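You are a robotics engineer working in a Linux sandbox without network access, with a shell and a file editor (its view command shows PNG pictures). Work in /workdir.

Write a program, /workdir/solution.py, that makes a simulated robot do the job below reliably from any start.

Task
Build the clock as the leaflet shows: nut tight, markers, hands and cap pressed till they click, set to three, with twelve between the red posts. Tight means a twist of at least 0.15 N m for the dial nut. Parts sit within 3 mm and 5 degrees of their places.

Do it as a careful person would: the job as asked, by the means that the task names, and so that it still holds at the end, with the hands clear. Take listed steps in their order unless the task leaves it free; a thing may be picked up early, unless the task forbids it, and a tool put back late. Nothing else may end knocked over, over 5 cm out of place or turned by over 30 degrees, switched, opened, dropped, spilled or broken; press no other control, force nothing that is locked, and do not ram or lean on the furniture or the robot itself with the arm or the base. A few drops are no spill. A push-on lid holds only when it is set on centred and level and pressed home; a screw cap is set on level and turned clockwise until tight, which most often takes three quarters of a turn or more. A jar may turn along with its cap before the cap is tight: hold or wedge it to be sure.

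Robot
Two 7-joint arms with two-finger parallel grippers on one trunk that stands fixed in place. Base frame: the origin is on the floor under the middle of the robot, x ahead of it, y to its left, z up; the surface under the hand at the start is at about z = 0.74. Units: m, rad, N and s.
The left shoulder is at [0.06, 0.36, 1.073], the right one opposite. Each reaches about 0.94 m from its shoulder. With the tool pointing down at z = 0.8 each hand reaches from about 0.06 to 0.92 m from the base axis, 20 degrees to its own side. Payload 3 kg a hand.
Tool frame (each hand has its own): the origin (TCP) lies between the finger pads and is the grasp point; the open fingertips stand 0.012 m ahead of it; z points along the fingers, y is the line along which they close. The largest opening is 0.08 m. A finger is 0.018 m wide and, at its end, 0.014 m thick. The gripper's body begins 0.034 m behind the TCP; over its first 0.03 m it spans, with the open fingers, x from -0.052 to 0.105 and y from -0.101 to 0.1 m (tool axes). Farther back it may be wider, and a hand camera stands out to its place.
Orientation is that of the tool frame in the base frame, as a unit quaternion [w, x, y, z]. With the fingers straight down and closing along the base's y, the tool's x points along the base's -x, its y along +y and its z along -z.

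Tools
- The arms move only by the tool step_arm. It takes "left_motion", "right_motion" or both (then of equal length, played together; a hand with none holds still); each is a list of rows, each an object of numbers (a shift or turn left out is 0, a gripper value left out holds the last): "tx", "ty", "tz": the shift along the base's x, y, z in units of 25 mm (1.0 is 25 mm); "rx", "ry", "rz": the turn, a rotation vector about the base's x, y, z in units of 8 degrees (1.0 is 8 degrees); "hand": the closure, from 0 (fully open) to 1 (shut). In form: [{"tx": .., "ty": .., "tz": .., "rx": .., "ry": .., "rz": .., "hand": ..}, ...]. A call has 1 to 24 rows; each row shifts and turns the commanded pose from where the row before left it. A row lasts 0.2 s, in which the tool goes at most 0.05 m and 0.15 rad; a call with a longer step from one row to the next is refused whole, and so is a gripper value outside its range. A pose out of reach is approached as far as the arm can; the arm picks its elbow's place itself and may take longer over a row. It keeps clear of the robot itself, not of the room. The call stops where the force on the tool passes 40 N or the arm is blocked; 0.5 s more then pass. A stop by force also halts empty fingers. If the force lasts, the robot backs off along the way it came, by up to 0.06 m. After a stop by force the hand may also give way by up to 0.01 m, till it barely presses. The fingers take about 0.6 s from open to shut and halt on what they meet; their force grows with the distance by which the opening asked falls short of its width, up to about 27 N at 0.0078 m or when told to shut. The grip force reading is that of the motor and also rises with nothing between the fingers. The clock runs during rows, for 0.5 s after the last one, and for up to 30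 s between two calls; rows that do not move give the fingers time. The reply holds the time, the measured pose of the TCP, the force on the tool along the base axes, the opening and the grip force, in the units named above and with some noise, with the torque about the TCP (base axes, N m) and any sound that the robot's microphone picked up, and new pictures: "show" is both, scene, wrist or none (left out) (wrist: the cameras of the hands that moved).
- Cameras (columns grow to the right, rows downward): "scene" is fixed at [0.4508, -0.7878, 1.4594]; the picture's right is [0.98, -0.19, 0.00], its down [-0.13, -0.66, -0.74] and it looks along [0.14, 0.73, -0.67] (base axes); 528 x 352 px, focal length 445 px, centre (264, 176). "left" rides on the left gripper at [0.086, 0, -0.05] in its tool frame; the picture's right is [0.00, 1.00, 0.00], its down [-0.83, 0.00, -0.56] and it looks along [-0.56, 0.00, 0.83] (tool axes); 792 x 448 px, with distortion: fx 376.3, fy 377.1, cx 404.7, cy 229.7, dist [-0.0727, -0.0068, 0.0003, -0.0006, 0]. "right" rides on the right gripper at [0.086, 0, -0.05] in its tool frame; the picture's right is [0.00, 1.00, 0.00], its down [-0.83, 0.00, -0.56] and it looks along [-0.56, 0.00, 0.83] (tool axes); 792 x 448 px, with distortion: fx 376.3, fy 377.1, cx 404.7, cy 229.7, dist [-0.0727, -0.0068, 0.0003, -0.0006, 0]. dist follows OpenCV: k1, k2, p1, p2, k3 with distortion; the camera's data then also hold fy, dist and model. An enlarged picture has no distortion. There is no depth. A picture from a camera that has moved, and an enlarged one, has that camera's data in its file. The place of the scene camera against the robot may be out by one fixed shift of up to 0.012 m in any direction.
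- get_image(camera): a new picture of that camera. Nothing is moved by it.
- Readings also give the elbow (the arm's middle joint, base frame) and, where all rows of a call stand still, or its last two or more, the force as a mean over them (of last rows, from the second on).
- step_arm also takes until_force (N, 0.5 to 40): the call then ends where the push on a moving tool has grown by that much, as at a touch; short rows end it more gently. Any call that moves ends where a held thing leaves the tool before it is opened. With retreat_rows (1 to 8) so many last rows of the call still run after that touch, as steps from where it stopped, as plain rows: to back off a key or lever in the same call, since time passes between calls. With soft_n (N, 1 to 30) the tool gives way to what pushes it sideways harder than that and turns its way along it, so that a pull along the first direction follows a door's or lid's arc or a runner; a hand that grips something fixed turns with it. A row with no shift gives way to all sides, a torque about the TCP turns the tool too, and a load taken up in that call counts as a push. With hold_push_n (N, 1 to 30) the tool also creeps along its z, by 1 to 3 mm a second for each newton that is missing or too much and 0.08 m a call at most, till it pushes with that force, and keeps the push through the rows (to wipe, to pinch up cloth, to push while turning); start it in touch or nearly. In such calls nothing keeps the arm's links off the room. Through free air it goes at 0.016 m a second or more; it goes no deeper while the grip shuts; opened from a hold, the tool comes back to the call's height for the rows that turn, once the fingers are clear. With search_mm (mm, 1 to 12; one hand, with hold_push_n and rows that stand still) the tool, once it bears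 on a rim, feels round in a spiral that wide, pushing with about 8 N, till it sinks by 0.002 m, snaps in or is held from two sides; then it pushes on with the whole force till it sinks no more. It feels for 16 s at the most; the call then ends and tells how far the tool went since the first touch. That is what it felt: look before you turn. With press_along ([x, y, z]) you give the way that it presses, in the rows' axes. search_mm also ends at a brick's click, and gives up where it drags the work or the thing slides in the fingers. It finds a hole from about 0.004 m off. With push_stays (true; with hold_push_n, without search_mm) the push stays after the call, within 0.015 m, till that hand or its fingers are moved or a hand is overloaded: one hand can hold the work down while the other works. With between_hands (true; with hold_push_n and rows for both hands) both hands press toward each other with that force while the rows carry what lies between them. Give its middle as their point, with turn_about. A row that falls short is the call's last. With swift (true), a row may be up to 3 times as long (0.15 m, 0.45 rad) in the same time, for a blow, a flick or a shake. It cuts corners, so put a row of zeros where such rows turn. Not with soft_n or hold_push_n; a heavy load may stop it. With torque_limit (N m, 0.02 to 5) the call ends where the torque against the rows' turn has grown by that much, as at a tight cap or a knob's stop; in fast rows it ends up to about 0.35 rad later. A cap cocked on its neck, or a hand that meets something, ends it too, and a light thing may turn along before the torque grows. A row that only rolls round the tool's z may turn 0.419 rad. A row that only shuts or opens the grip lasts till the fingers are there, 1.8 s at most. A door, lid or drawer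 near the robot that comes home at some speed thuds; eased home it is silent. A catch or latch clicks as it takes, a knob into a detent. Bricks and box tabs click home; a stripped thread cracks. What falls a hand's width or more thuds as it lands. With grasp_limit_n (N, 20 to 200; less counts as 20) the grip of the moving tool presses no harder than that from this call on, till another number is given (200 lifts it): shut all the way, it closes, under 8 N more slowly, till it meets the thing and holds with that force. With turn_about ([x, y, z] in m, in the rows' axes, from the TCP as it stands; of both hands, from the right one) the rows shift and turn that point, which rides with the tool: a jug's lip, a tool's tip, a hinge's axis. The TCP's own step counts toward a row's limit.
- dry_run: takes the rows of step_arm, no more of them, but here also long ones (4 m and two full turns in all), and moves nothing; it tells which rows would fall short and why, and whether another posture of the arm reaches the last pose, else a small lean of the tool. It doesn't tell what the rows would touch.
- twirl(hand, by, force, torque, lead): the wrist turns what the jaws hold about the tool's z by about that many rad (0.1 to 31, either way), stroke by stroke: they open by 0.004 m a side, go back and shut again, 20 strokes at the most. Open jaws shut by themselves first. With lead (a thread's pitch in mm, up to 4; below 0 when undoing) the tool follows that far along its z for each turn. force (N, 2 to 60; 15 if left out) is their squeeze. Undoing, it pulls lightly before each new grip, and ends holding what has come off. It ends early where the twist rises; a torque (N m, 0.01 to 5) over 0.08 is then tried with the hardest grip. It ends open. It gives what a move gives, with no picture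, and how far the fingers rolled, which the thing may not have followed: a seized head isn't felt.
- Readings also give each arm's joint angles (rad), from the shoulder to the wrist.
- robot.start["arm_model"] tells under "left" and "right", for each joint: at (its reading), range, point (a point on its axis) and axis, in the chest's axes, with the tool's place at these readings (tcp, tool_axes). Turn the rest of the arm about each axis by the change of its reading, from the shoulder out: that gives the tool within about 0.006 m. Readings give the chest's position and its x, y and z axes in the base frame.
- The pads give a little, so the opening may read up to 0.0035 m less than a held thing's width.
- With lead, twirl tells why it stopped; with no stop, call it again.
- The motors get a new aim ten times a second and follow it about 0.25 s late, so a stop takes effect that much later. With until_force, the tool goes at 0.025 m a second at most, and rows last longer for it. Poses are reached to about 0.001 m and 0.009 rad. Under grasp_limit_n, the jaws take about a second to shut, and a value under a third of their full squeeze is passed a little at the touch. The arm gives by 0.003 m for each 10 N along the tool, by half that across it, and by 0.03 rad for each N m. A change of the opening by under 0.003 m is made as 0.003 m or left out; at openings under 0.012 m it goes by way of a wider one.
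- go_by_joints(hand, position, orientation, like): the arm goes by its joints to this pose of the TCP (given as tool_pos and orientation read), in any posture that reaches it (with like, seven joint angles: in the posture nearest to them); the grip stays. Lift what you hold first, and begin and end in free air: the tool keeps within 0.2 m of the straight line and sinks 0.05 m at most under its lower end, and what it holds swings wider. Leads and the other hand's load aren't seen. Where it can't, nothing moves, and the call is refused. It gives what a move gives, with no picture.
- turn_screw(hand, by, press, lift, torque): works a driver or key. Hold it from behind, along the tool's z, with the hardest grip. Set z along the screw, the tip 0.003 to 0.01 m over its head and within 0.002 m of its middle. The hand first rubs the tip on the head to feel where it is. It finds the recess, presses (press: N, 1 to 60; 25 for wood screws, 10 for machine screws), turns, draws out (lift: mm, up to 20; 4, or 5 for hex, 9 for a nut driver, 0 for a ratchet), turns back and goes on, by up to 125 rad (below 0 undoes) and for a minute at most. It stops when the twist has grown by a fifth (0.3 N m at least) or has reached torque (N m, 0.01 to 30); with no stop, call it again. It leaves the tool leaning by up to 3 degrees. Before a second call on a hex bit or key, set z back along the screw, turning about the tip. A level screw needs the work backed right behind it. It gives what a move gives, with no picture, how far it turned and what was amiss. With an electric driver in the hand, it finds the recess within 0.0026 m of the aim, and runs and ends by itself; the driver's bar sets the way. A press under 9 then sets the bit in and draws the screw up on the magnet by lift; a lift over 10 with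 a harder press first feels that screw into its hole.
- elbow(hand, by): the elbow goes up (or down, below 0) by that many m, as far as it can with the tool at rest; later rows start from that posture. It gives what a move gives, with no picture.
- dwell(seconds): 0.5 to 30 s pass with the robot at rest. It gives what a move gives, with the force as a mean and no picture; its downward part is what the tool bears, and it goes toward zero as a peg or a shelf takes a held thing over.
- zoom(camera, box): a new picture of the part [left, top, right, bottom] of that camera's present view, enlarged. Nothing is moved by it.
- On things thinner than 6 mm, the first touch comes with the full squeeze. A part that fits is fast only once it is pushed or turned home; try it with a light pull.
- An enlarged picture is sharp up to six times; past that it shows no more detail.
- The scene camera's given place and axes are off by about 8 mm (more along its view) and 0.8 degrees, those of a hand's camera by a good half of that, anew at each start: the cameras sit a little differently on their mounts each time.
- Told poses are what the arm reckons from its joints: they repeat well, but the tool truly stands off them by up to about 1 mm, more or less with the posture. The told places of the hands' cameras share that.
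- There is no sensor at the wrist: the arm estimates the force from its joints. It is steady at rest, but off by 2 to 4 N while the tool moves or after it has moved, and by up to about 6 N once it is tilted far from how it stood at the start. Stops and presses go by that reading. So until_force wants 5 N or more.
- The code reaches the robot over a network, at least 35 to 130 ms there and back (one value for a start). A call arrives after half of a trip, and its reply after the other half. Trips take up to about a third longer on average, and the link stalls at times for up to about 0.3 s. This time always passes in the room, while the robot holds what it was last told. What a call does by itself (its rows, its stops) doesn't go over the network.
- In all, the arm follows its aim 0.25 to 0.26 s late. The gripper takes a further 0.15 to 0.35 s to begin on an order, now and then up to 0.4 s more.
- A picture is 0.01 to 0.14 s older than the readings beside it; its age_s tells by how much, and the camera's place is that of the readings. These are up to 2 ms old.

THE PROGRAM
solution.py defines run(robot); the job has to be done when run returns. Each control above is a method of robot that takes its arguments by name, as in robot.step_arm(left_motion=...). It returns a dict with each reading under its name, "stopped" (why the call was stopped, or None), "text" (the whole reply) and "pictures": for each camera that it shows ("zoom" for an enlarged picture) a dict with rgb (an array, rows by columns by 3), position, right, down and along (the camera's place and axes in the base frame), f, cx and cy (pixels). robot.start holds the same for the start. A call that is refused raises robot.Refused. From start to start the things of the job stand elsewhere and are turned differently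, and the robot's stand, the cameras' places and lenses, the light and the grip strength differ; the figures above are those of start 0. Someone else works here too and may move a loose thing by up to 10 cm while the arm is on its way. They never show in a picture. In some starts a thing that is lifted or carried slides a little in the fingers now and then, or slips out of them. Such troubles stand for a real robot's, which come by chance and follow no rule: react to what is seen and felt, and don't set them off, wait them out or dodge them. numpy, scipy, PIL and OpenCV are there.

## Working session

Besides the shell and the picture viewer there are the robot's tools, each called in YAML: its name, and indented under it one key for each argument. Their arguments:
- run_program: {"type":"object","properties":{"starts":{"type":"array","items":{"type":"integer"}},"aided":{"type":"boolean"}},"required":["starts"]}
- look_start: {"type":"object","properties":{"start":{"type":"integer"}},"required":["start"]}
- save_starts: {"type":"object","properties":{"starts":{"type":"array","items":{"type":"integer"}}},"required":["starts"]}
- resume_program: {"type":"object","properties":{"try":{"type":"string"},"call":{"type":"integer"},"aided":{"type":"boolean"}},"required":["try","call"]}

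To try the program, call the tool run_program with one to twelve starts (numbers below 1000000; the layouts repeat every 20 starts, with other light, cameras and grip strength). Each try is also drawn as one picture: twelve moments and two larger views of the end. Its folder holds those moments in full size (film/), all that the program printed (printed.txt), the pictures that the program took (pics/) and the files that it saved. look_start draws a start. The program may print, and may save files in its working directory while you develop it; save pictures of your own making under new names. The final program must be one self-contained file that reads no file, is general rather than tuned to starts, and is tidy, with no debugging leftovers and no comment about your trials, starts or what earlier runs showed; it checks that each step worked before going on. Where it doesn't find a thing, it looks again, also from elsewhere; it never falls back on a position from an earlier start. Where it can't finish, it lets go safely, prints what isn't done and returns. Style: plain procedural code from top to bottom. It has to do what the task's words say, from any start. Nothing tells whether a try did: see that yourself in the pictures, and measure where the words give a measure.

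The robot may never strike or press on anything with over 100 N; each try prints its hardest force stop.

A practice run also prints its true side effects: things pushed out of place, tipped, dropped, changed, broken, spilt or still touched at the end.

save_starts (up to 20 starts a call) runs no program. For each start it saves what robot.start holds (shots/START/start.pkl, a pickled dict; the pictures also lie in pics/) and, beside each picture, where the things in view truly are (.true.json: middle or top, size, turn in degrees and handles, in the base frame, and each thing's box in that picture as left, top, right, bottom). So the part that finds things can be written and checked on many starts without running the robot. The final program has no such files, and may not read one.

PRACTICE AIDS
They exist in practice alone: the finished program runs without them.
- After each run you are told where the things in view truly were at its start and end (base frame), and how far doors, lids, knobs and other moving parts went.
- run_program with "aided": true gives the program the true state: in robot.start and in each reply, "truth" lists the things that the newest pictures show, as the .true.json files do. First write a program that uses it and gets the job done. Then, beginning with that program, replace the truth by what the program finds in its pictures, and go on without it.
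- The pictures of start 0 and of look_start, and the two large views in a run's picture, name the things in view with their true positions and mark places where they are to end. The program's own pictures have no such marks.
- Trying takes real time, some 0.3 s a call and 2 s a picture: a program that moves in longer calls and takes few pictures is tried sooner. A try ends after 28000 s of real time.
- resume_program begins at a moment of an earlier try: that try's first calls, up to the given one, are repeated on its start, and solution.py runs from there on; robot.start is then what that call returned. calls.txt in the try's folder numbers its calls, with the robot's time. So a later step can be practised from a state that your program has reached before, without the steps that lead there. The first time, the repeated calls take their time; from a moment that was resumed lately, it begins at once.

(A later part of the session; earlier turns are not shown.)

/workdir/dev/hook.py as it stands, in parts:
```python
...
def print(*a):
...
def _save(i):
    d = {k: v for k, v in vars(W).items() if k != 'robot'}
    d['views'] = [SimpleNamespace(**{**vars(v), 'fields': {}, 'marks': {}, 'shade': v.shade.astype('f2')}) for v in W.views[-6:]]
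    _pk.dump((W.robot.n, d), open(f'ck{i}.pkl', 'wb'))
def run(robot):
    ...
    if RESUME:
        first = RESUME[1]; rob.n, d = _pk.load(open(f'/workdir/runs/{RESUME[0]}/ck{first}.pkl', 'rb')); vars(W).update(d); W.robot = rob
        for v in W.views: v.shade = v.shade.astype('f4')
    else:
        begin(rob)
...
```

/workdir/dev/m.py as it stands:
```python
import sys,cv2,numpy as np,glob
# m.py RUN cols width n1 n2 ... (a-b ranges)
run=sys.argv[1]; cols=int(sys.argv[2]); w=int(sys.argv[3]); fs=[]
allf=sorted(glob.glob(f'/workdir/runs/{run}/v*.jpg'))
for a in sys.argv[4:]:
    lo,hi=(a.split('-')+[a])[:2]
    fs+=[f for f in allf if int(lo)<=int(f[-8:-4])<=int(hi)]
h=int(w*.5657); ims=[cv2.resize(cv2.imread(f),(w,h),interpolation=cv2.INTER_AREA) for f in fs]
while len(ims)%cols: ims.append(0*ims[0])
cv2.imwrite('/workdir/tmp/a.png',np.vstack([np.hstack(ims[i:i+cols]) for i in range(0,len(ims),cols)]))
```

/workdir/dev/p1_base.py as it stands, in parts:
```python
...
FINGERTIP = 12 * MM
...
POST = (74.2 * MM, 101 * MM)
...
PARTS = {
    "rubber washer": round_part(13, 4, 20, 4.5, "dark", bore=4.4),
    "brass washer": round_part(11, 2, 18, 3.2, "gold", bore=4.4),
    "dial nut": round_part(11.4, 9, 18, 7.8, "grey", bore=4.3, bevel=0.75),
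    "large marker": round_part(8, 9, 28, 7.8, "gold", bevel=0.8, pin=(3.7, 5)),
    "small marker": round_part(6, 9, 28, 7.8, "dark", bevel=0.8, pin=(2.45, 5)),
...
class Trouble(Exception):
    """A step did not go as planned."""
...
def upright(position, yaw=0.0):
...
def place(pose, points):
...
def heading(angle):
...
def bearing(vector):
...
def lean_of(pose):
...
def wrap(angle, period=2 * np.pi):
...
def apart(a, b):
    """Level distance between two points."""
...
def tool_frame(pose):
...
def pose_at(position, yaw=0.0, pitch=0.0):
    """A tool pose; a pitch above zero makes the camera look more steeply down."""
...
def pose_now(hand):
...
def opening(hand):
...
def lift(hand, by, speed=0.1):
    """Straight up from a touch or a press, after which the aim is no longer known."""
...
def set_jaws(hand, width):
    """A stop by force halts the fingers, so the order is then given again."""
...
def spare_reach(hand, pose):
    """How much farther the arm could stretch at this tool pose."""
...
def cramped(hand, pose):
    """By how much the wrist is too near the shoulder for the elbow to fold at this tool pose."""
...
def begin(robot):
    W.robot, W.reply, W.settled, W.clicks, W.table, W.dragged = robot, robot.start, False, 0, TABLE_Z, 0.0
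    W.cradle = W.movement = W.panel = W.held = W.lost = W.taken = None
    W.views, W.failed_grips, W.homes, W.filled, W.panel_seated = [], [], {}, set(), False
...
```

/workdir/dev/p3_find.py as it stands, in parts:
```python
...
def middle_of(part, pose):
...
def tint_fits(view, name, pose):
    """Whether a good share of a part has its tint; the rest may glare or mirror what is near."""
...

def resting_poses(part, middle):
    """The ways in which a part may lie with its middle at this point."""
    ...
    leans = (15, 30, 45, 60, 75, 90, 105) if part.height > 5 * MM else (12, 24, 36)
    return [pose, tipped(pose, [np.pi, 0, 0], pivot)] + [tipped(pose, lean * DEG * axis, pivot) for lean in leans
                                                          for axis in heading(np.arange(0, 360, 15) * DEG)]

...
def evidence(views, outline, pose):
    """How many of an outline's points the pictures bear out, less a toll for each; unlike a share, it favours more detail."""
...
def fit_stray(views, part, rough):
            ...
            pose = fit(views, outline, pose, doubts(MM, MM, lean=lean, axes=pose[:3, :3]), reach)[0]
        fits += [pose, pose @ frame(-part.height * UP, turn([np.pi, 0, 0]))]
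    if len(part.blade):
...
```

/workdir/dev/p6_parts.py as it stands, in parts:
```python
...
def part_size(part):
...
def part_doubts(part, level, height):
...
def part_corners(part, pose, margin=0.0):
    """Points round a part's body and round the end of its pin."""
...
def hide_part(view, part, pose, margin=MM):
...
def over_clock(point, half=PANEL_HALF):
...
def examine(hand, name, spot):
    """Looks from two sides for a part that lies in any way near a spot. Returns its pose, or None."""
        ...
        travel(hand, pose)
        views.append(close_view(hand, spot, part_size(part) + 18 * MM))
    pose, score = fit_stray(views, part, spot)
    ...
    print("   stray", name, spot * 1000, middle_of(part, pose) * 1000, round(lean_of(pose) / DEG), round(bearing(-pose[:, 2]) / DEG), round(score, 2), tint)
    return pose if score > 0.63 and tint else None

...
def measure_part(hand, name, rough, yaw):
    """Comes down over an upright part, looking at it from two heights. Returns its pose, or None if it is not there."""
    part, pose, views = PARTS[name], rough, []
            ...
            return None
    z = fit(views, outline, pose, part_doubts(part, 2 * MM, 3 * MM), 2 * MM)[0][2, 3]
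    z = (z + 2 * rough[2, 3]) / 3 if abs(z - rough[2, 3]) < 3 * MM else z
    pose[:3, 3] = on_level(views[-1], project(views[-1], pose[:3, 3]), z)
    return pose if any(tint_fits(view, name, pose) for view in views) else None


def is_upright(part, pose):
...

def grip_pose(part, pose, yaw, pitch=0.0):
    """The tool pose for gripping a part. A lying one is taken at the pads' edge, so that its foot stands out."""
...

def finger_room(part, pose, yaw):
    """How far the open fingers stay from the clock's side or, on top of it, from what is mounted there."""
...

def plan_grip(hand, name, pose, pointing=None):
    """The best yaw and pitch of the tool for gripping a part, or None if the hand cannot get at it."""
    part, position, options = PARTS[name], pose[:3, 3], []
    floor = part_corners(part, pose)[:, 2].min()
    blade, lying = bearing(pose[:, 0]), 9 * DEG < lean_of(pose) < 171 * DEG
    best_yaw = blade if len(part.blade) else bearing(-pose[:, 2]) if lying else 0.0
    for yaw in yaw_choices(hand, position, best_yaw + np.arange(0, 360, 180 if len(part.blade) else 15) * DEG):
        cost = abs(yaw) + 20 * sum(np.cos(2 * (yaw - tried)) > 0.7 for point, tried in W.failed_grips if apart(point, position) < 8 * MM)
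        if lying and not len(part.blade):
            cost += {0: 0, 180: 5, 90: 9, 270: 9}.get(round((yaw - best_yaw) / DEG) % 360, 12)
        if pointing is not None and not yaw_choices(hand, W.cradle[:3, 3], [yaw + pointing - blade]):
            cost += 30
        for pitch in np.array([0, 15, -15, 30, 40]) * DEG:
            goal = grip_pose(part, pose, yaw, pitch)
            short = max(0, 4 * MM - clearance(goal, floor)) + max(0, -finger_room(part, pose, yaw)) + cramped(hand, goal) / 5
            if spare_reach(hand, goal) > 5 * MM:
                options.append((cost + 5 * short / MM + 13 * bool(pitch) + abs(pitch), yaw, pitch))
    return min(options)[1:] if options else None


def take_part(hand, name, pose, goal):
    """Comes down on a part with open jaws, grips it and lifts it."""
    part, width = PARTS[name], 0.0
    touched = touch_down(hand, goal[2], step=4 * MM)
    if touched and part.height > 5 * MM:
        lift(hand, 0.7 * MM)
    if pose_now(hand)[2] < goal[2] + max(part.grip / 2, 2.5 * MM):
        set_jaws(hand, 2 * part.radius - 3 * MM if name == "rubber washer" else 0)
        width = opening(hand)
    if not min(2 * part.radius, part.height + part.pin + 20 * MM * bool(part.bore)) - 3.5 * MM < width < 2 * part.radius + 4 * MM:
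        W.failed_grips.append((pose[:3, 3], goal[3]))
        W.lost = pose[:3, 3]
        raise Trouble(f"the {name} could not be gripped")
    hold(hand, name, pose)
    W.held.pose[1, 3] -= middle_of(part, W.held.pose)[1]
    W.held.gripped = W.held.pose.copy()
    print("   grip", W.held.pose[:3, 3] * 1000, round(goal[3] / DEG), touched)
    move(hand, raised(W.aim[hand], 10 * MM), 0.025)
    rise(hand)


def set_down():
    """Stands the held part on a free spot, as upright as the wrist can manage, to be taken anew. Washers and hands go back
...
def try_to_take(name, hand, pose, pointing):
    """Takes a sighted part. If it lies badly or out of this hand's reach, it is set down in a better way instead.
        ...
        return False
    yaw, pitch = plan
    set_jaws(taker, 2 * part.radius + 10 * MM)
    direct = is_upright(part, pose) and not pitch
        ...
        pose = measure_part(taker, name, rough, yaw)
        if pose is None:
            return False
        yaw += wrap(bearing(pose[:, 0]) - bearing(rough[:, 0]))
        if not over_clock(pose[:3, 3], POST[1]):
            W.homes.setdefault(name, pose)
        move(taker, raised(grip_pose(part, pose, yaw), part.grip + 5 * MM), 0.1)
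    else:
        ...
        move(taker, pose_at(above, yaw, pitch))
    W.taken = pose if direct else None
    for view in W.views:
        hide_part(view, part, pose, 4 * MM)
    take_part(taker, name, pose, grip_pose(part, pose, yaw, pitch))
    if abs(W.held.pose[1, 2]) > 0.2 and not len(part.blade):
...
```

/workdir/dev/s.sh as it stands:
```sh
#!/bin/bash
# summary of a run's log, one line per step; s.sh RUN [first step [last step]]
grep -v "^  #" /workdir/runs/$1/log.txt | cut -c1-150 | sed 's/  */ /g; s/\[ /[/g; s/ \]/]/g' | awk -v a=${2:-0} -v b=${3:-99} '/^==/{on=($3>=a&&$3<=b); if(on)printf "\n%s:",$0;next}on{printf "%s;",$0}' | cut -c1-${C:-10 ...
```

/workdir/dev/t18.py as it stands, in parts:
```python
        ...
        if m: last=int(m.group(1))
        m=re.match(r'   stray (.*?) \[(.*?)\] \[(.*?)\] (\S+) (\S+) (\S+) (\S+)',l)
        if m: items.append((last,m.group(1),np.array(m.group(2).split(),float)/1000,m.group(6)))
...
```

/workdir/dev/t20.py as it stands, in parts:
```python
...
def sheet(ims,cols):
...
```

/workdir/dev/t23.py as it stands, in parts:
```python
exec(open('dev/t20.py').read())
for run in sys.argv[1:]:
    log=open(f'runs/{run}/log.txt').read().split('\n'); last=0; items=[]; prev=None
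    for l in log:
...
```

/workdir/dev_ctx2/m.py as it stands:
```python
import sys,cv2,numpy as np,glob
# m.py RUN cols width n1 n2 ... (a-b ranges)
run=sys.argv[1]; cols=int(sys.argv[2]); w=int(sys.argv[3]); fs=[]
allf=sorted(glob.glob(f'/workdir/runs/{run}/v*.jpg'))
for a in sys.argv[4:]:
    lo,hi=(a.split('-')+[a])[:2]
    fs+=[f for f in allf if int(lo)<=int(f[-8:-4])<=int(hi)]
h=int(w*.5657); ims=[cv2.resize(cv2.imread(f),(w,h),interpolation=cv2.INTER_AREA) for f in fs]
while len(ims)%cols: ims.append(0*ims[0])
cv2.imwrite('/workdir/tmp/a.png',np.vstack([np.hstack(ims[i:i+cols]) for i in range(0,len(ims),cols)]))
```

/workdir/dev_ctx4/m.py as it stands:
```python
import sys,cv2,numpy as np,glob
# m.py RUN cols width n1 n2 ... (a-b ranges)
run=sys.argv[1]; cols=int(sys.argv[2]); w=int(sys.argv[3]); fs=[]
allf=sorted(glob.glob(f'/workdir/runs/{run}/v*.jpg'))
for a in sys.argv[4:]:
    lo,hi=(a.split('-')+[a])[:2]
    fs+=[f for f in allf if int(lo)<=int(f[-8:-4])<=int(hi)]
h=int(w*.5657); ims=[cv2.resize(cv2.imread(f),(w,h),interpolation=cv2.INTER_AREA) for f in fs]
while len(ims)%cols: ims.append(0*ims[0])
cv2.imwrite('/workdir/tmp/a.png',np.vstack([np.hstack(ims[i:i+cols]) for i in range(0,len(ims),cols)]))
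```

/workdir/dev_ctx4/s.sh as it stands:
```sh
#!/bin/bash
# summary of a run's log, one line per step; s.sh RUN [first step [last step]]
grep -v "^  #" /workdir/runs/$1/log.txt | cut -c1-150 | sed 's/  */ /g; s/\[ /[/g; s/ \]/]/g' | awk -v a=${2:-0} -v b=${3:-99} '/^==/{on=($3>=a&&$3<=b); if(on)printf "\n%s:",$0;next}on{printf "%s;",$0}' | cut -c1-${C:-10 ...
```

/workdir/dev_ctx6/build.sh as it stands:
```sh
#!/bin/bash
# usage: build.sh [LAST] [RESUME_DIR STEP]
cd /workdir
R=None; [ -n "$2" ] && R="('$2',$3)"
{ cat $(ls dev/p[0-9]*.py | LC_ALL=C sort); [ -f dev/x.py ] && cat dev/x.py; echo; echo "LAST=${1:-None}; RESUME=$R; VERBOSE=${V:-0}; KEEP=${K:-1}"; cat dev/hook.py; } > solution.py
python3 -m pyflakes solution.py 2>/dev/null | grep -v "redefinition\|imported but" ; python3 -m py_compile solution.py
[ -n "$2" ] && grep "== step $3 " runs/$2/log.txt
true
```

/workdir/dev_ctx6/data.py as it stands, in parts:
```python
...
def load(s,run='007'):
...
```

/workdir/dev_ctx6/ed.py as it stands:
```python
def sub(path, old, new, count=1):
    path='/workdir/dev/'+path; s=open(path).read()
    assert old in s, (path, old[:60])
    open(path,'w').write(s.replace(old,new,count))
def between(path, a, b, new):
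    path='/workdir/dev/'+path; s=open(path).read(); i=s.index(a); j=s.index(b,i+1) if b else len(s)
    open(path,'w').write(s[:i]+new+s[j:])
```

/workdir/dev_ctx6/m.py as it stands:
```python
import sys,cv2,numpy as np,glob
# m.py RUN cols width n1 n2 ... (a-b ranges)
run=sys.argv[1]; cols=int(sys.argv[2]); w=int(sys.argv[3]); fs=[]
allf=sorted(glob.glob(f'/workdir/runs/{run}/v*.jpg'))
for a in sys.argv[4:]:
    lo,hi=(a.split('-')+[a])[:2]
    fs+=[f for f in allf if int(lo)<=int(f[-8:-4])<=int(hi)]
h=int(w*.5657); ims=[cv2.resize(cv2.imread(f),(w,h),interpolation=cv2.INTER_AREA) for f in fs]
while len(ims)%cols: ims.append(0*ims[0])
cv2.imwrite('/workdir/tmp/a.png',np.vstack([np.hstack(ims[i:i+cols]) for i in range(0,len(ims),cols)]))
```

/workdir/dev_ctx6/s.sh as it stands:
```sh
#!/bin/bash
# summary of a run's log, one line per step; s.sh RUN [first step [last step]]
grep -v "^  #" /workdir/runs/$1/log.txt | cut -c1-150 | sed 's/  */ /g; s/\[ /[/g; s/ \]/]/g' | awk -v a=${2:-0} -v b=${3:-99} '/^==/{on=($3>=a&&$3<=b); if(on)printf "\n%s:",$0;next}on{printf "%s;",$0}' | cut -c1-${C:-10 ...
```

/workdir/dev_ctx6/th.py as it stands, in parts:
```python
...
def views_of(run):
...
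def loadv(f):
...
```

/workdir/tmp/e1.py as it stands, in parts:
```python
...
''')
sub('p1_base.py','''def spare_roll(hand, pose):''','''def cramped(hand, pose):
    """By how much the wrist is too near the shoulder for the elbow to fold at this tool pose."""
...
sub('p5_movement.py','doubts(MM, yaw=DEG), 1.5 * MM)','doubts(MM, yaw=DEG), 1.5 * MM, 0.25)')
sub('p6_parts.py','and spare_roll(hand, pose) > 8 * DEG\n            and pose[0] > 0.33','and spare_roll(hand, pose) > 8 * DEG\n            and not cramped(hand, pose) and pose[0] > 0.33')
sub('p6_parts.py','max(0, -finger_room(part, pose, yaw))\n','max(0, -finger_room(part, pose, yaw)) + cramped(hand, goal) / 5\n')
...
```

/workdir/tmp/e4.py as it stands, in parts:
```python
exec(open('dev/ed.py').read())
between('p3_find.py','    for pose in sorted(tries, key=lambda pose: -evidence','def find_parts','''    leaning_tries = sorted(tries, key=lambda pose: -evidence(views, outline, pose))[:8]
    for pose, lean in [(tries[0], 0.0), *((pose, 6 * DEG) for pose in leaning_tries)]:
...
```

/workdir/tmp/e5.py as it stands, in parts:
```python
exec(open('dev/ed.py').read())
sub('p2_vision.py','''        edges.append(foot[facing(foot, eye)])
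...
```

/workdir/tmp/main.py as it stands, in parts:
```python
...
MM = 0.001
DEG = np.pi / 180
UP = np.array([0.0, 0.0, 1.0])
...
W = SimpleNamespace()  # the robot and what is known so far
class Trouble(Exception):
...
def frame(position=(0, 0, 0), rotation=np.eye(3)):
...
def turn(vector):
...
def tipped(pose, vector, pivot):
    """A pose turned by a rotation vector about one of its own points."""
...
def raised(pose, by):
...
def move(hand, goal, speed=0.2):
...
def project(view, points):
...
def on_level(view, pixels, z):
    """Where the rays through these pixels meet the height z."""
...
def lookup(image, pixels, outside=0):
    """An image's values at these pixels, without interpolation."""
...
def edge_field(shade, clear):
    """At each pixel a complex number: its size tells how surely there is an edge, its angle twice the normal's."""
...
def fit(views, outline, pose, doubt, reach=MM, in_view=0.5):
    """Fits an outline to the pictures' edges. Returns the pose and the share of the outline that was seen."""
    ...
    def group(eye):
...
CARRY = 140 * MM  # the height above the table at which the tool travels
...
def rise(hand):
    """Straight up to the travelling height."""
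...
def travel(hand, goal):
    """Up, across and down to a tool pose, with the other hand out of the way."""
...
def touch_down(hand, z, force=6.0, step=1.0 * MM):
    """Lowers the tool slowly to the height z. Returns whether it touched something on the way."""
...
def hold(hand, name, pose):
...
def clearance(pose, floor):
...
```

```bash
cd /workdir; grep -n -B3 "   part small" runs/032_start50/log.txt | tail -9 | cut -c1-130; python3 dev/t23.py 033_start50; python3 dev/m.py 032_start50 4 450 $(ls runs/032_start50/v*.jpg | sed 's/.*v0*//; s/.jpg//' | awk '$1>790 && $1<860' | tr '\n' ' ')
```

```text
572-  #645 t924 step_arm 2  l [420.3 -66.  843.7] F[-2. -0. -0.] w20.4 
573:   part small marker [420.88 -66.27 810.12] 0.85 True
--
743-   stray small marker [ 445.96 -161.21  805.56] [ 445.11 -161.38  806.01] 7 129 0.87 True
744-  #841 t1125 step_arm 1{'hand': 0.7250000000000001}  l [ 452.7 -160.6  919.4] F[-2. -0. -2.] w21.9 
745-  #842 t1127 step_arm 6  l [ 444.5 -161.6  891. ] F[-2.  1.  1.] w21.9 
746:   part small marker [ 445.14 -161.42  809.32] 0.83 True
747-  #845 t1129 step_arm 2  l [ 444.7 -161.5  842.8] F[ 0. -0. -0.] w21.9 
748:   part small marker [ 445.42 -161.26  809.7 ] 0.83 True
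033_start50 l0.84 l0.85 l0.84 l0.82 s0.77 s0.85 s0.85 s0.77 s0.75 s0.80 s0.80
```

View /workdir/tmp/a.png

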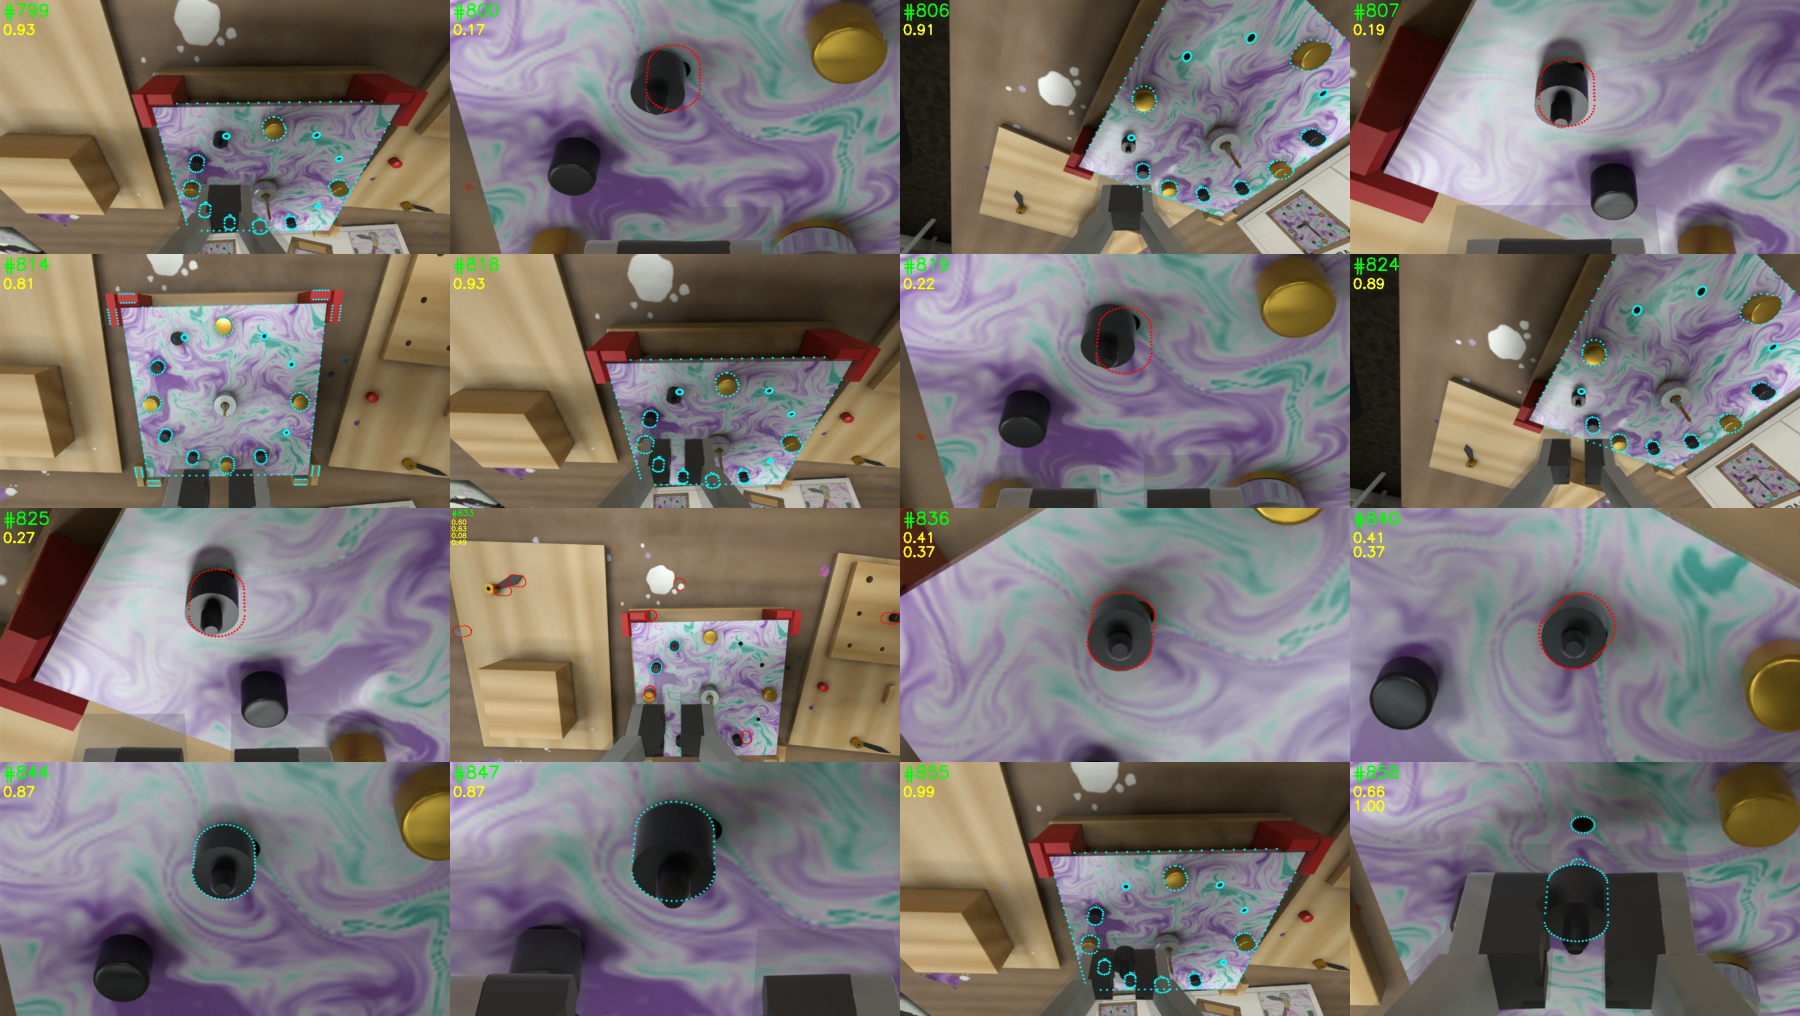

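```bash
cd /workdir; cat > tmp/e6.py <<'E'
exec(open('dev/ed.py').read())
sub('p3_find.py','''def resting_poses(part, middle):''','''def flipped(part, pose):
    return pose @ frame(-part.height * UP, turn([np.pi, 0, 0]))


def resting_poses(part, middle):''')
sub('p3_find.py','return [pose, tipped(pose, [np.pi, 0, 0], pivot)] + [tipped(pose, lean * DEG * axis, pivot) for lean in leans\n                                                          for axis','return [pose, flipped(part, pose)] + [tipped(pose, lean * DEG * axis, pivot) for lean in leans\n                                          for axis')
sub('p3_find.py','fits += [pose, pose @ frame(-part.height * UP, turn([np.pi, 0, 0]))]','fits += [pose, flipped(part, pose)]')
sub('p6_parts.py','''    z = fit(views, outline, pose, part_doubts(part, 2 * MM, 3 * MM), 2 * MM)[0][2, 3]
    z = (z + 2 * rough[2, 3]) / 3 if abs(z - rough[2, 3]) < 3 * MM else z
    pose[:3, 3] = on_level(views[-1], project(views[-1], pose[:3, 3]), z)
    return pose if any(tint_fits(view, name, pose) for view in views) else None
''','''    both = fit(views, outline, pose, part_doubts(part, 2 * MM, 3 * MM), 2 * MM)[0]
    z = (both[2, 3] + 2 * rough[2, 3]) / 3 if abs(both[2, 3] - rough[2, 3]) < 3 * MM else both[2, 3]
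    pose[:3, 3] = on_level(views[-1], project(views[-1], pose[:3, 3]), z)
    detailed = partial(fallen_outline, part)
    if part.pin and evidence(views, detailed, flipped(part, both)) > 0.9 * evidence(views, detailed, both):
        closer = examine(hand, name, middle_of(part, pose))
        pose = pose if closer is None or is_upright(part, closer) else closer
    return pose if any(tint_fits(view, name, pose) for view in views) else None
''')
sub('p6_parts.py','''"""Comes down over an upright part, looking at it from two heights. Returns its pose, or None if it is not there."""''','''"""Comes down over a part that seems upright, looking at it from two heights. Returns its pose, or None."""''')
sub('p6_parts.py','''        if pose is None:
            return False
        yaw +=''','''        if pose is None or not is_upright(part, pose):
            return pose is not None and try_to_take(name, hand, pose, pointing)
        yaw +=''')
sub('p6_parts.py','move(taker, raised(grip_pose(part, pose, yaw), part.grip + 5 * MM), 0.1)','travel(taker, raised(grip_pose(part, pose, yaw), part.grip + 5 * MM))')
sub('p6_parts.py','return pose if score > 0.63 and tint else None','return pose if score > 0.61 and tint else None')
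E
python3 tmp/e6.py; mv dev/x.py dev/x_scatter.txt; mkdir -p runs/033b; python3 - <<'E'
import pickle
from types import SimpleNamespace
n,d=pickle.load(open('runs/033_start50/ck8.pkl','rb')); d['views']=[]; pickle.dump((n,d),open('runs/033b/ck7.pkl','wb')); print(n)
E
dev/build.sh None 033b 7; tail -2 runs/033_start50/calls.txt
```

```text
685
684 966.6 s zoom
685 967.7 s dwell
grep: runs/033b/log.txt: No such file or directory
```

resume_program:
  try: "033_start50"
  call: 685

```text
start 50: the program ran to its end; ended at 2063 s after 841 calls; force stops 1, the hardest at 40 N; side effects: none; picture: runs/034_start50/film.png
truly, at the start (base frame, m): clock cradle middle [0.512, -0.119, 0.772], turned 91.0 degrees; clock movement middle [0.336, -0.294, 0.779], turned -50.0 degrees; rubber washer middle [0.54, 0.207, 0.758], turned -97.0 degrees; poured panel middle [0.532, -0.365, 0.792], turned -92.0 degrees; brass washer middle [0.534, 0.153, 0.757], turned -97.0 degrees; dial nut middle [0.544, 0.098, 0.753], turned 121.0 degrees; large marker middle [0.387, 0.225, 0.761], turned -97.0 degrees; small marker middle [0.43, 0.22, 0.761], turned -97.0 degrees; small marker middle [0.425, 0.174, 0.761], turned -97.0 degrees; large marker middle [0.381, 0.179, 0.761], turned -97.0 degrees; small marker middle [0.42, 0.129, 0.761], turned -97.0 degrees; small marker middle [0.414, 0.083, 0.761], turned -97.0 degrees; large marker middle [0.376, 0.134, 0.761], turned -97.0 degrees; small marker middle [0.474, 0.215, 0.761], turned -97.0 degrees; small marker middle [0.469, 0.169, 0.761], turned -97.0 degrees; large marker middle [0.37, 0.088, 0.761], turned -97.0 degrees
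truly, at the end (base frame, m): clock cradle middle [0.507, -0.116, 0.772], turned 89.0 degrees; clock movement middle [0.497, -0.116, 0.804], turned 89.0 degrees; poured panel middle [0.506, -0.116, 0.797], turned -91.0 degrees; brass washer middle [0.506, -0.116, 0.801], turned -111.0 degrees; dial nut middle [0.506, -0.116, 0.807], turned 95.0 degrees; large marker middle [0.505, -0.189, 0.802], turned -136.0 degrees; small marker middle [0.504, -0.168, 0.806], turned -107.0 degrees; small marker middle [0.542, -0.179, 0.802], turned -99.0 degrees; large marker middle [0.433, -0.115, 0.802], turned -68.0 degrees; small marker middle [0.469, -0.178, 0.802], turned 82.0 degrees; small marker middle [0.561, -0.12, 0.806], turned -54.0 degrees; large marker middle [0.579, -0.116, 0.802], turned -132.0 degrees; small marker middle [0.569, -0.153, 0.802], turned -124.0 degrees; small marker middle [0.534, 0.194, 0.755], turned 41.0 degrees; large marker middle [0.507, -0.043, 0.802], turned -64.0 degrees; small marker middle [0.57, -0.08, 0.802], turned 99.0 degrees
large marker 3: the large marker could not be gripped
large marker 4: the large marker could not be gripped
small marker 3: the small marker could not be gripped
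small marker 3: the small marker could not be gripped
small marker 5: the small marker could not be gripped
small marker 5: the small marker could not be gripped
small marker 5: the small marker could not be gripped
small marker 5: the small marker could not be gripped
small marker 5: the small marker could not be gripped
small marker 5: the small marker could not be gripped
GAVE UP small marker 5
```

```bash
cd /workdir; C=1900 dev/s.sh 034_start50 7 15 | sed 's/dial \[[^;]*;//g; s/hole [^;]*;//g; s/held [^;]*;//g; s/small marker/sm/g; s/large marker/lm/g; s/ True//g'; grep -n "hardest\|force on the tool passed\|overload" runs/034_start50/log.txt | head -3 | cut -c1-250
```

```text
== step 7 lm 1 call 685 real 0 elbow y 0.00: part lm [376.23 234.27 773.68] 0.86; part lm [375.52 234.24 774.41] 0.88; grip [-0.44 0.01 4.8] 0 False;   SLID? [0.33 0.05 -1.03] 0 0.8;  down [0.88 0.04 -0.03]; pushed 1;
== step 8 lm 2 call 716 real 23 elbow y 0.36: part lm [382.51 128.08 773.33] 0.9; part lm [382.29 128.13 774.06] 0.9; grip [-0.32 0.02 3.68] 0 False;    down [0.19 -0.92 0.39]; pushed 1;
== step 9 lm 3 call 742 real 43 elbow y 0.32: plan left -105 30;TROUBLE lm 3: the lm could not be gripped; cradle [510.8 -118.38 741.16] -178.5 0.9;  sits [-0.03 0.79 -1.78] 0.0 0.14 0.04 1.0;  sits [1.05 0.56 5.23] 0.0 0.05 0.28 1.0; stray lm [460.94 -120.13 807.41] [459.99 -120.96 809.73] 0 -180 0.87; part lm [459.42 -120.84 814.75] 0.9; part lm [458.83 -120.71 815.05] 0.91; grip [-0.14 0.01 4.44] 0 False;   SLID? [0.28 0.16 -1.17] 0 0.87;  down [-0.08 -0.15 3.64]; down [0.32 0.55 -0.66]; down [0.32 0.55 -0.66]; pushed 1;
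== step 10 lm 4 call 810 real 106 elbow y 0.24: plan left -180 30;TROUBLE lm 4: the lm could not be gripped; cradle [509.87 -117.97 741.07] -178.4 0.75;  sits [0. 0.78 4.95] 0.0 0.05 0.14 1.0;  sits [-0.66 -0.39 4.91] 0.0 0.1 0.06 1.0; stray lm [518.08 -67.51 807.05] [514.42 -69.64 809.95] 0 -180 0.88; part lm [514.01 -69.82 814.36] 0.89; part lm [513.75 -69.42 814.81] 0.88; grip [-0.1 0. 4.05] 0 False;   SLID? [0.07 0.01 -0.99] 0 0.9;  down [0.25 -0.44 0.24]; pushed 1;
== step 11 sm 1 call 883 real 160 elbow y 0.31: part sm [423.94 174.61 767.25] 0.94; part sm [424.17 174.58 768.58] 0.94; grip [0.19 0.01 4.25] 0 False;    down [0.07 -0.7 3.82]; down [1.27 0.4 -1.78]; down [1.27 0.4 -1.78]; pushed 1;
== step 12 sm 2 call 916 real 185 elbow y 0.33: part sm [481.51 216.03 773.02] 0.9; part sm [480.89 216.25 774.24] 0.94; grip [0.26 0. 4.41] 0 False;    down [0.31 -0.12 -0.18]; pushed 1;
== step 13 sm 3 call 942 real 205 elbow y 0.33: part sm [462.3 107.12 768.59] 0.76; part sm [462.46 106.89 768.98] 0.74; stray sm [462.67 106.88 764.27] [463.13 106.7 762.68] 180 90 0.73; plan left 0 0;TROUBLE sm 3: the sm could not be gripped; cradle [509.05 -118.06 741.14] -178.7 0.93;  sits [0. -1.23 3.76] 0.0 0.05 0.18 1.0;  sits [-0.35 -0.21 4.13] 0.0 0.07 0.13 1.0; stray sm [451. 116.5 758.42] [449.39 115.95 763.12] 179 -74 0.73; plan left 0 0;TROUBLE sm 3: the sm could not be gripped; cradle [509.18 -117.98 741.21] -178.7 0.89;  sits [0.02 -1.21 3.85] 0.0 0.05 0.18 1.0;  sits [-0.35 -0.18 4.38] 0.0 0.07 0.14 1.0; stray sm [451.5 116. 758.42] [449.4 116.29 764.63] 179 -78 0.75; plan left -30 0; grip [0.16 0.05 12.07] -30 False; set down 90 [0.22 -0.03 4.95]; stray sm [428.29 -65.74 805.74] [427.75 -65.67 805.38] 92 -179 0.72; plan left -179 0; grip [-1.22 0.02 6.66] -179 False; set down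 92 [-0.05 -0.55 -1.87]; stray sm [427.15 -66.98 805.93] [425.68 -67.05 809.22] 0 -19 0.92; part sm [425.36 -66.87 814.28] 0.94; part sm [424.99 -66.69 815.21] 0.94; grip [-0.41 0. 3.79] 0 False;    down [0.54 -0.27 2.96]; down [-0.46 2.83 -1.64]; down [-0.46 2.83 -1.64]; pushed 1;
== step 14 sm 4 call 1136 real 380 elbow y 0.30: part sm [463. 107.02 767.98] 0.77; part sm [462.22 107.58 769.06] 0.88; stray sm [462.53 107.38 764.2] [463.47 106.7 762.95] 180 90 0.77; plan left -30 0; grip [0.22 -0. 12.75] -30 False; set down 90 [0.57 -0.01 0.88]; stray sm [424.45 -64.52 806.52] [424.35 -64.73 805.12] 91 178 0.71; plan left -182 0; grip [-1.02 -0.02 6.79] -182 False; set down 91 [0.04 -0.25 -1.73]; stray sm [426.17 -68.46 806.39] [424.83 -68.34 809.34] 0 -180 0.93; part sm [424.38 -68.26 814.38] 0.94; part sm [423.84 -67.95 815.19] 0.93; grip [-0.18 -0. 4.46] 0 False;   SLID? [0.05 0.06 -0.97] 0 0.84;  down [0.31 -0.12 0.06]; pushed 1;
== step 15 sm 5 call 1249 real 482 elbow y 0.32: part sm [591.05 -208.17 768.38] 0.26 False; part sm [591.54 -209.48 768.6] 0.27 False; part sm [483.01 76.17 766.61] 0.84; part sm [481.23 73.98 766.19] 0.65; stray sm [483.37 75.9 758.79] [486.38 79.29 753.99] 179 -23 0.69; plan left 45 0;TROUBLE sm 5: the sm could not be gripped; cradle [505.57 -115.74 741.21] 179.2 0.84;  sits [0.01 -0.86 4.89] 0.0 0.12 0.23 1.0;  sits [-0.37 -0.2 4.41] 0.0 0.07 0.13 1.0; stray sm [486. 79. 758.42] [486.51 79.16 753.78] 179 -58 0.69; plan left -60 0;TROUBLE sm 5: the sm could not be gripped; cradle [505.43 -115.61 741.23] 179.2 0.85;  sits [-0.03 -0.8 4.66] 0.0 0.12 0.23 1.0;  sits [-0. -0. 4.48] 0.0 0.05 0.13 1.0; stray sm [486. 79. 758.42] [486.83 79.16 753.75] 180 90 0.69; plan left -90 0;TROUBLE sm 5: the sm could not be gripped; cradle [505.43 -115.72 741.23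] 179.2 0.86;  sits [-0.01 -0.81 4.83] 0.0 0.1 0.23 1.0;  sits [-1.03 -0.63 3.97] 0.0 0.05 0.14 1.0; stray sm [486.5 79. 758.42] [486.4 79.25 753.7] 179 -59 0.7; plan left -210 40;TROUBLE sm 5: the sm could not be gripped; cradle [505.35 -115.64 741.25] 179.3 0.85;  sits [0.05 -1.21 5.21] 0.0 0.14 0.24 1.0;  sits [-0.67 -0.44 4.05] 0.0 0.05 0.13 1.0; stray sm [486. 79. 758.42] [486.28 79.46 754.12] 179 -85 0.7; plan left 45 0;TROUBLE sm 5: the sm could not be gripped; cradle [505.36 -115.61 741.13] 179.2 0.85;  sits [0.01 -0.85 4.92] 0.0 0.1 0.25 1.0; d

690:  #1520 t2054 step_arm 6 {'until_force': 6.0} l [486.9  79.4 770.6] F[-1. -0. -1.] w21.6  stopped in row 6 (left hand): the force on the tool passed its limit at 40 N (the readings are from after the stop); the commanded pose is now the measured 
```

```bash
cd /workdir; cat > dev/t24.py <<'E'
exec(open('dev/t20.py').read())
W.movement=frame()
run=sys.argv[1]; log=open(f'runs/{run}/log.txt').read().split('\n'); last=0; items=[]
for l in log:
    m=re.match(r'  #(\d+)',l)
    if m: last=int(m.group(1))
    m=re.match(r'   stray (.*?) \[(.*?)\] \[(.*?)\] (\S+) (\S+) (\S+) (\S+)',l)
    if m and int(m.group(4))>20: items.append((last,m.group(1),np.array(m.group(3).split(),float)/1000))
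vs=[(n,f) for n,nm,f in views_of(run)]; ims=[]
for last,name,spot in [items[i] for i in (0,3,6)]:
    print(last,spot)
    for f in [f for n,f in vs if n<=last+2][-2:]:
        v=loadv(f); e=np.abs(edge_field(cv2.resize(v.shade,None,fx=.5,fy=.5,interpolation=cv2.INTER_AREA),v.clear[::2,::2].copy()))
        ims+=[cv2.resize(v.rgb,(396,224)),cv2.resize(np.dstack([(e*255).astype('u1')]*3),(396,224))]
sheet(ims,4)
E
python3 dev/t24.py 034_start50
```

```text
959 [0.46313 0.1067  0.76268]
1077 [ 0.42775 -0.06567  0.80538]
1292 [0.48638 0.07929 0.75399]
```

View /workdir/tmp/a.png

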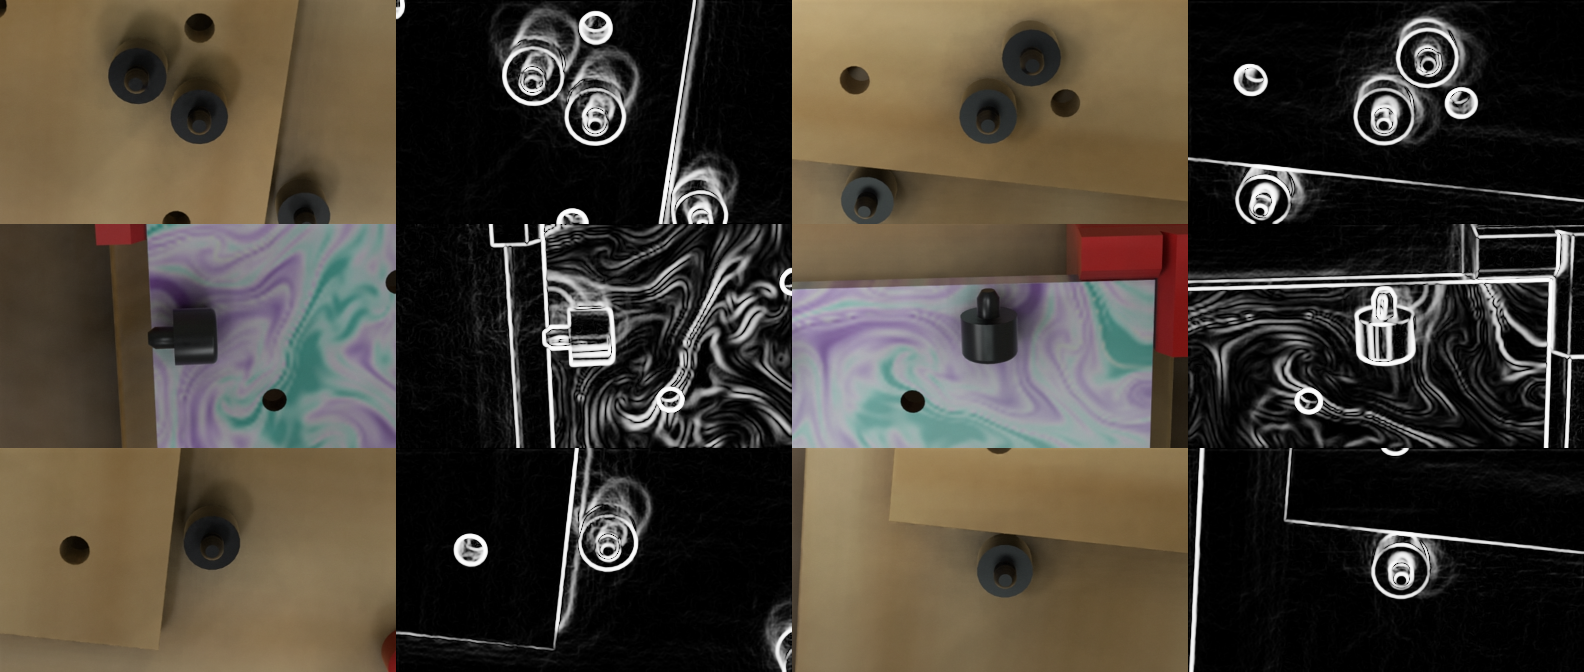

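```bash
cd /workdir; cat > tmp/e7.py <<'E'
exec(open('dev/ed.py').read())
sub('p1_base.py','W.cradle = W.movement = W.panel = W.held = W.lost = W.taken = None','W.cradle = W.movement = W.panel = W.held = W.lost = W.taken = W.examined = None')
sub('p6_parts.py','part_size(part) + 18 * MM))','part_size(part) + 22 * MM))')
sub('p6_parts.py','''    return pose if score > 0.61 and tint else None
''','''    if score < 0.61 or not tint:
        return None
    W.examined = SimpleNamespace(pose=pose, views=views)
    for view in views:
        hide_part(view, part, pose, 1.5 * MM)
        view.edges = np.abs(edge_field(view.shade, view.clear)) > 0.45
    return pose


def is_examined(pose):
    return W.examined is not None and W.examined.pose is pose
''')
between('p6_parts.py','def grip_pose','def finger_room','''def grip_pose(part, pose, yaw, pitch=0.0, aside=0.0):
    """The tool pose for gripping a part. A lying one is taken at the pads' edge, so that its foot stands out."""
    if is_upright(part, pose) and not pitch:
        return pose_at(middle_of(part, pose) + (part.height / 2 + FINGERTIP - part.grip) * UP + aside * heading(yaw), yaw)
    goal = pose_at(np.zeros(3), yaw, pitch)
    axes, middle = tool_frame(goal)[:3, :3], middle_of(part, pose)
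    x = -7 * MM * np.sign(pitch) if pitch else np.clip(aside - 5.5 * MM * (pose[:3, 2] @ axes[:, 0]), -5.5 * MM, 5.5 * MM)
    above = middle[2] - part_corners(part, pose)[:, 2].min() - min(MM, part.height / 8)
    depth = (min(above, 8 * MM) - (9 * MM - abs(x)) * abs(np.sin(pitch))) / np.cos(pitch)
    goal[:3] = middle - axes @ [x, 0, FINGERTIP - depth]
    return goal


def clutter(part, pose, goal):
    """The share of the spots under the open fingers at which the last close look showed edges of other things."""
    if not is_examined(pose) or over_clock(pose[:3, 3]):
        return 0.0
    across = part.radius + np.arange(2, 20) * MM
    spots = np.stack(np.meshgrid(np.arange(-10, 11) * MM, np.r_[across, -across], [FINGERTIP, 2 * MM]), -1)
    return np.mean([lookup(view.edges, project(view, place(tool_frame(goal), spots))) for view in W.examined.views])


''')
between('p6_parts.py','def plan_grip','def set_down','''def plan_grip(hand, name, pose, pointing=None):
    """The best yaw, pitch and sideways shift of the tool for gripping a part, or None if the hand cannot get at it."""
    part, position, options = PARTS[name], pose[:3, 3], []
    floor = part_corners(part, pose)[:, 2].min()
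    blade, lying = bearing(pose[:, 0]), 9 * DEG < lean_of(pose) < 171 * DEG
    best_yaw = blade if len(part.blade) else bearing(-pose[:, 2]) if lying else 0.0
    ways = [(pitch * DEG, 0.0) for pitch in (0, 15, -15, 30, 40)] + [(0.0, -5 * MM), (0.0, 5 * MM)] * is_examined(pose)
    for yaw in yaw_choices(hand, position, best_yaw + np.arange(0, 360, 180 if len(part.blade) else 15) * DEG):
        cost = abs(yaw)
        if lying and not len(part.blade):
            cost += {0: 0, 180: 5, 90: 9, 270: 9}.get(round((yaw - best_yaw) / DEG) % 360, 16)
        if pointing is not None and not yaw_choices(hand, W.cradle[:3, 3], [yaw + pointing - blade]):
            cost += 30
        for pitch, aside in ways:
            goal = grip_pose(part, pose, yaw, pitch, aside)
            short = max(0, 4 * MM - clearance(goal, floor)) + max(0, -finger_room(part, pose, yaw)) + cramped(hand, goal) / 5
            failures = sum(np.exp(-(apart(goal, tried) / (5 * MM)) ** 2 - (wrap(yaw - tried[3], np.pi) / (20 * DEG)) ** 2)
                           for tried in W.failed_grips)
            awkward = 13 * bool(pitch) + abs(pitch) + 4 * bool(aside) + 400 * clutter(part, pose, goal)
            if spare_reach(hand, goal) > 5 * MM:
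                options.append((cost + 5 * short / MM + 20 * failures + awkward, yaw, pitch, aside))
    return min(options)[1:] if options else None


def take_part(hand, name, pose, goal):
    """Comes down on a part with open jaws, grips it and lifts it."""
    part, width = PARTS[name], 0.0
    touched = touch_down(hand, goal[2], step=2 * MM)
    if touched and part.height > 5 * MM:
        lift(hand, 0.7 * MM)
    if pose_now(hand)[2] < goal[2] + max(part.grip / 2, 2.5 * MM):
        set_jaws(hand, 2 * part.radius - 3 * MM if name == "rubber washer" else 0)
        width = opening(hand)
    if not min(2 * part.radius, part.height + part.pin + 20 * MM * bool(part.bore)) - 3.5 * MM < width < 2 * part.radius + 4 * MM:
        W.failed_grips.append(goal)
        W.lost = pose[:3, 3]
        raise Trouble(f"the {name} could not be gripped")
    hold(hand, name, pose)
    W.held.pose[1, 3] -= middle_of(part, W.held.pose)[1]
    W.held.gripped = W.held.pose.copy()
    print("   grip", W.held.pose[:3, 3] * 1000, round(goal[3] / DEG), touched)
    move(hand, raised(W.aim[hand], 10 * MM), 0.025)
    rise(hand)


''')
between('p6_parts.py','    yaw, pitch = plan\n','    W.taken = pose if direct','''    yaw, pitch, aside = plan
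    direct = is_upright(part, pose) and not pitch and not aside
    if not direct and not is_examined(pose):
        pose = examine(taker, name, middle_of(part, pose))
        return pose is not None and try_to_take(name, hand, pose, pointing)
    set_jaws(taker, 2 * part.radius + 10 * MM)
    if direct:
        rough = upright(middle_of(part, pose) + part.height / 2 * UP, bearing(pose[:, 0]))
        pose = measure_part(taker, name, rough, yaw)
        if pose is None or not is_upright(part, pose):
            return pose is not None and try_to_take(name, hand, pose, pointing)
        yaw += wrap(bearing(pose[:, 0]) - bearing(rough[:, 0]))
        if not over_clock(pose[:3, 3], POST[1]):
            W.homes.setdefault(name, pose)
    goal = grip_pose(part, pose, yaw, pitch, aside)
    if direct:
        travel(taker, raised(goal, part.grip + 5 * MM))
    else:
        print("   plan", taker, round(yaw / DEG), round(pitch / DEG), aside * 1000, round(clutter(part, pose, goal), 3))
        above = np.r_[goal[:2], W.table + CARRY]
        travel(taker, pose_at(above, yaw))
        move(taker, pose_at(above, yaw, pitch))
        touch_down(taker, goal[2] + 25 * MM, step=4 * MM)
''')
sub('p6_parts.py','take_part(taker, name, pose, grip_pose(part, pose, yaw, pitch))','take_part(taker, name, pose, goal)')
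sub('hook.py',"    d['views'] = [","    d['examined'] = None\n    d['views'] = [")
sub('hook.py',"vars(W).update(d); W.robot = rob","vars(W).update(d); W.robot = rob; W.examined = None; W.failed_grips = []")
E
python3 tmp/e7.py; dev/build.sh None 034_start50 15
```

```text
== step 15 small marker 5 call 1249 real 482 elbow y 0.32
```

resume_program:
  try: "034_start50"
  call: 1249

```text
start 50: the program ran to its end; ended at 2072 s after 280 calls; force stops 0; side effects: none; picture: runs/035_start50/film.png
truly, at the start (base frame, m): clock cradle middle [0.512, -0.119, 0.772], turned 91.0 degrees; clock movement middle [0.336, -0.294, 0.779], turned -50.0 degrees; rubber washer middle [0.54, 0.207, 0.758], turned -97.0 degrees; poured panel middle [0.532, -0.365, 0.792], turned -92.0 degrees; brass washer middle [0.534, 0.153, 0.757], turned -97.0 degrees; dial nut middle [0.544, 0.098, 0.753], turned 121.0 degrees; large marker middle [0.387, 0.225, 0.761], turned -97.0 degrees; small marker middle [0.43, 0.22, 0.761], turned -97.0 degrees; small marker middle [0.425, 0.174, 0.761], turned -97.0 degrees; large marker middle [0.381, 0.179, 0.761], turned -97.0 degrees; small marker middle [0.42, 0.129, 0.761], turned -97.0 degrees; small marker middle [0.414, 0.083, 0.761], turned -97.0 degrees; large marker middle [0.376, 0.134, 0.761], turned -97.0 degrees; small marker middle [0.474, 0.215, 0.761], turned -97.0 degrees; small marker middle [0.469, 0.169, 0.761], turned -97.0 degrees; large marker middle [0.37, 0.088, 0.761], turned -97.0 degrees
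truly, at the end (base frame, m): clock cradle middle [0.507, -0.116, 0.772], turned 89.0 degrees; clock movement middle [0.497, -0.116, 0.804], turned 89.0 degrees; poured panel middle [0.506, -0.116, 0.797], turned -91.0 degrees; brass washer middle [0.506, -0.116, 0.801], turned -111.0 degrees; dial nut middle [0.506, -0.116, 0.807], turned 95.0 degrees; large marker middle [0.505, -0.189, 0.802], turned -136.0 degrees; small marker middle [0.504, -0.168, 0.806], turned -107.0 degrees; small marker middle [0.542, -0.179, 0.802], turned -99.0 degrees; large marker middle [0.433, -0.115, 0.802], turned -68.0 degrees; small marker middle [0.469, -0.178, 0.802], turned 82.0 degrees; small marker middle [0.561, -0.12, 0.806], turned -54.0 degrees; large marker middle [0.579, -0.116, 0.802], turned -132.0 degrees; small marker middle [0.569, -0.153, 0.802], turned -124.0 degrees; small marker middle [0.534, 0.194, 0.755], turned 41.0 degrees; large marker middle [0.507, -0.043, 0.802], turned -64.0 degrees; small marker middle [0.57, -0.08, 0.802], turned 99.0 degrees
small marker 5: the small marker could not be gripped
small marker 5: the small marker could not be gripped
small marker 5: the small marker could not be gripped
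small marker 5: the small marker could not be gripped
small marker 5: the small marker could not be gripped
small marker 5: the small marker could not be gripped
GAVE UP small marker 5
```

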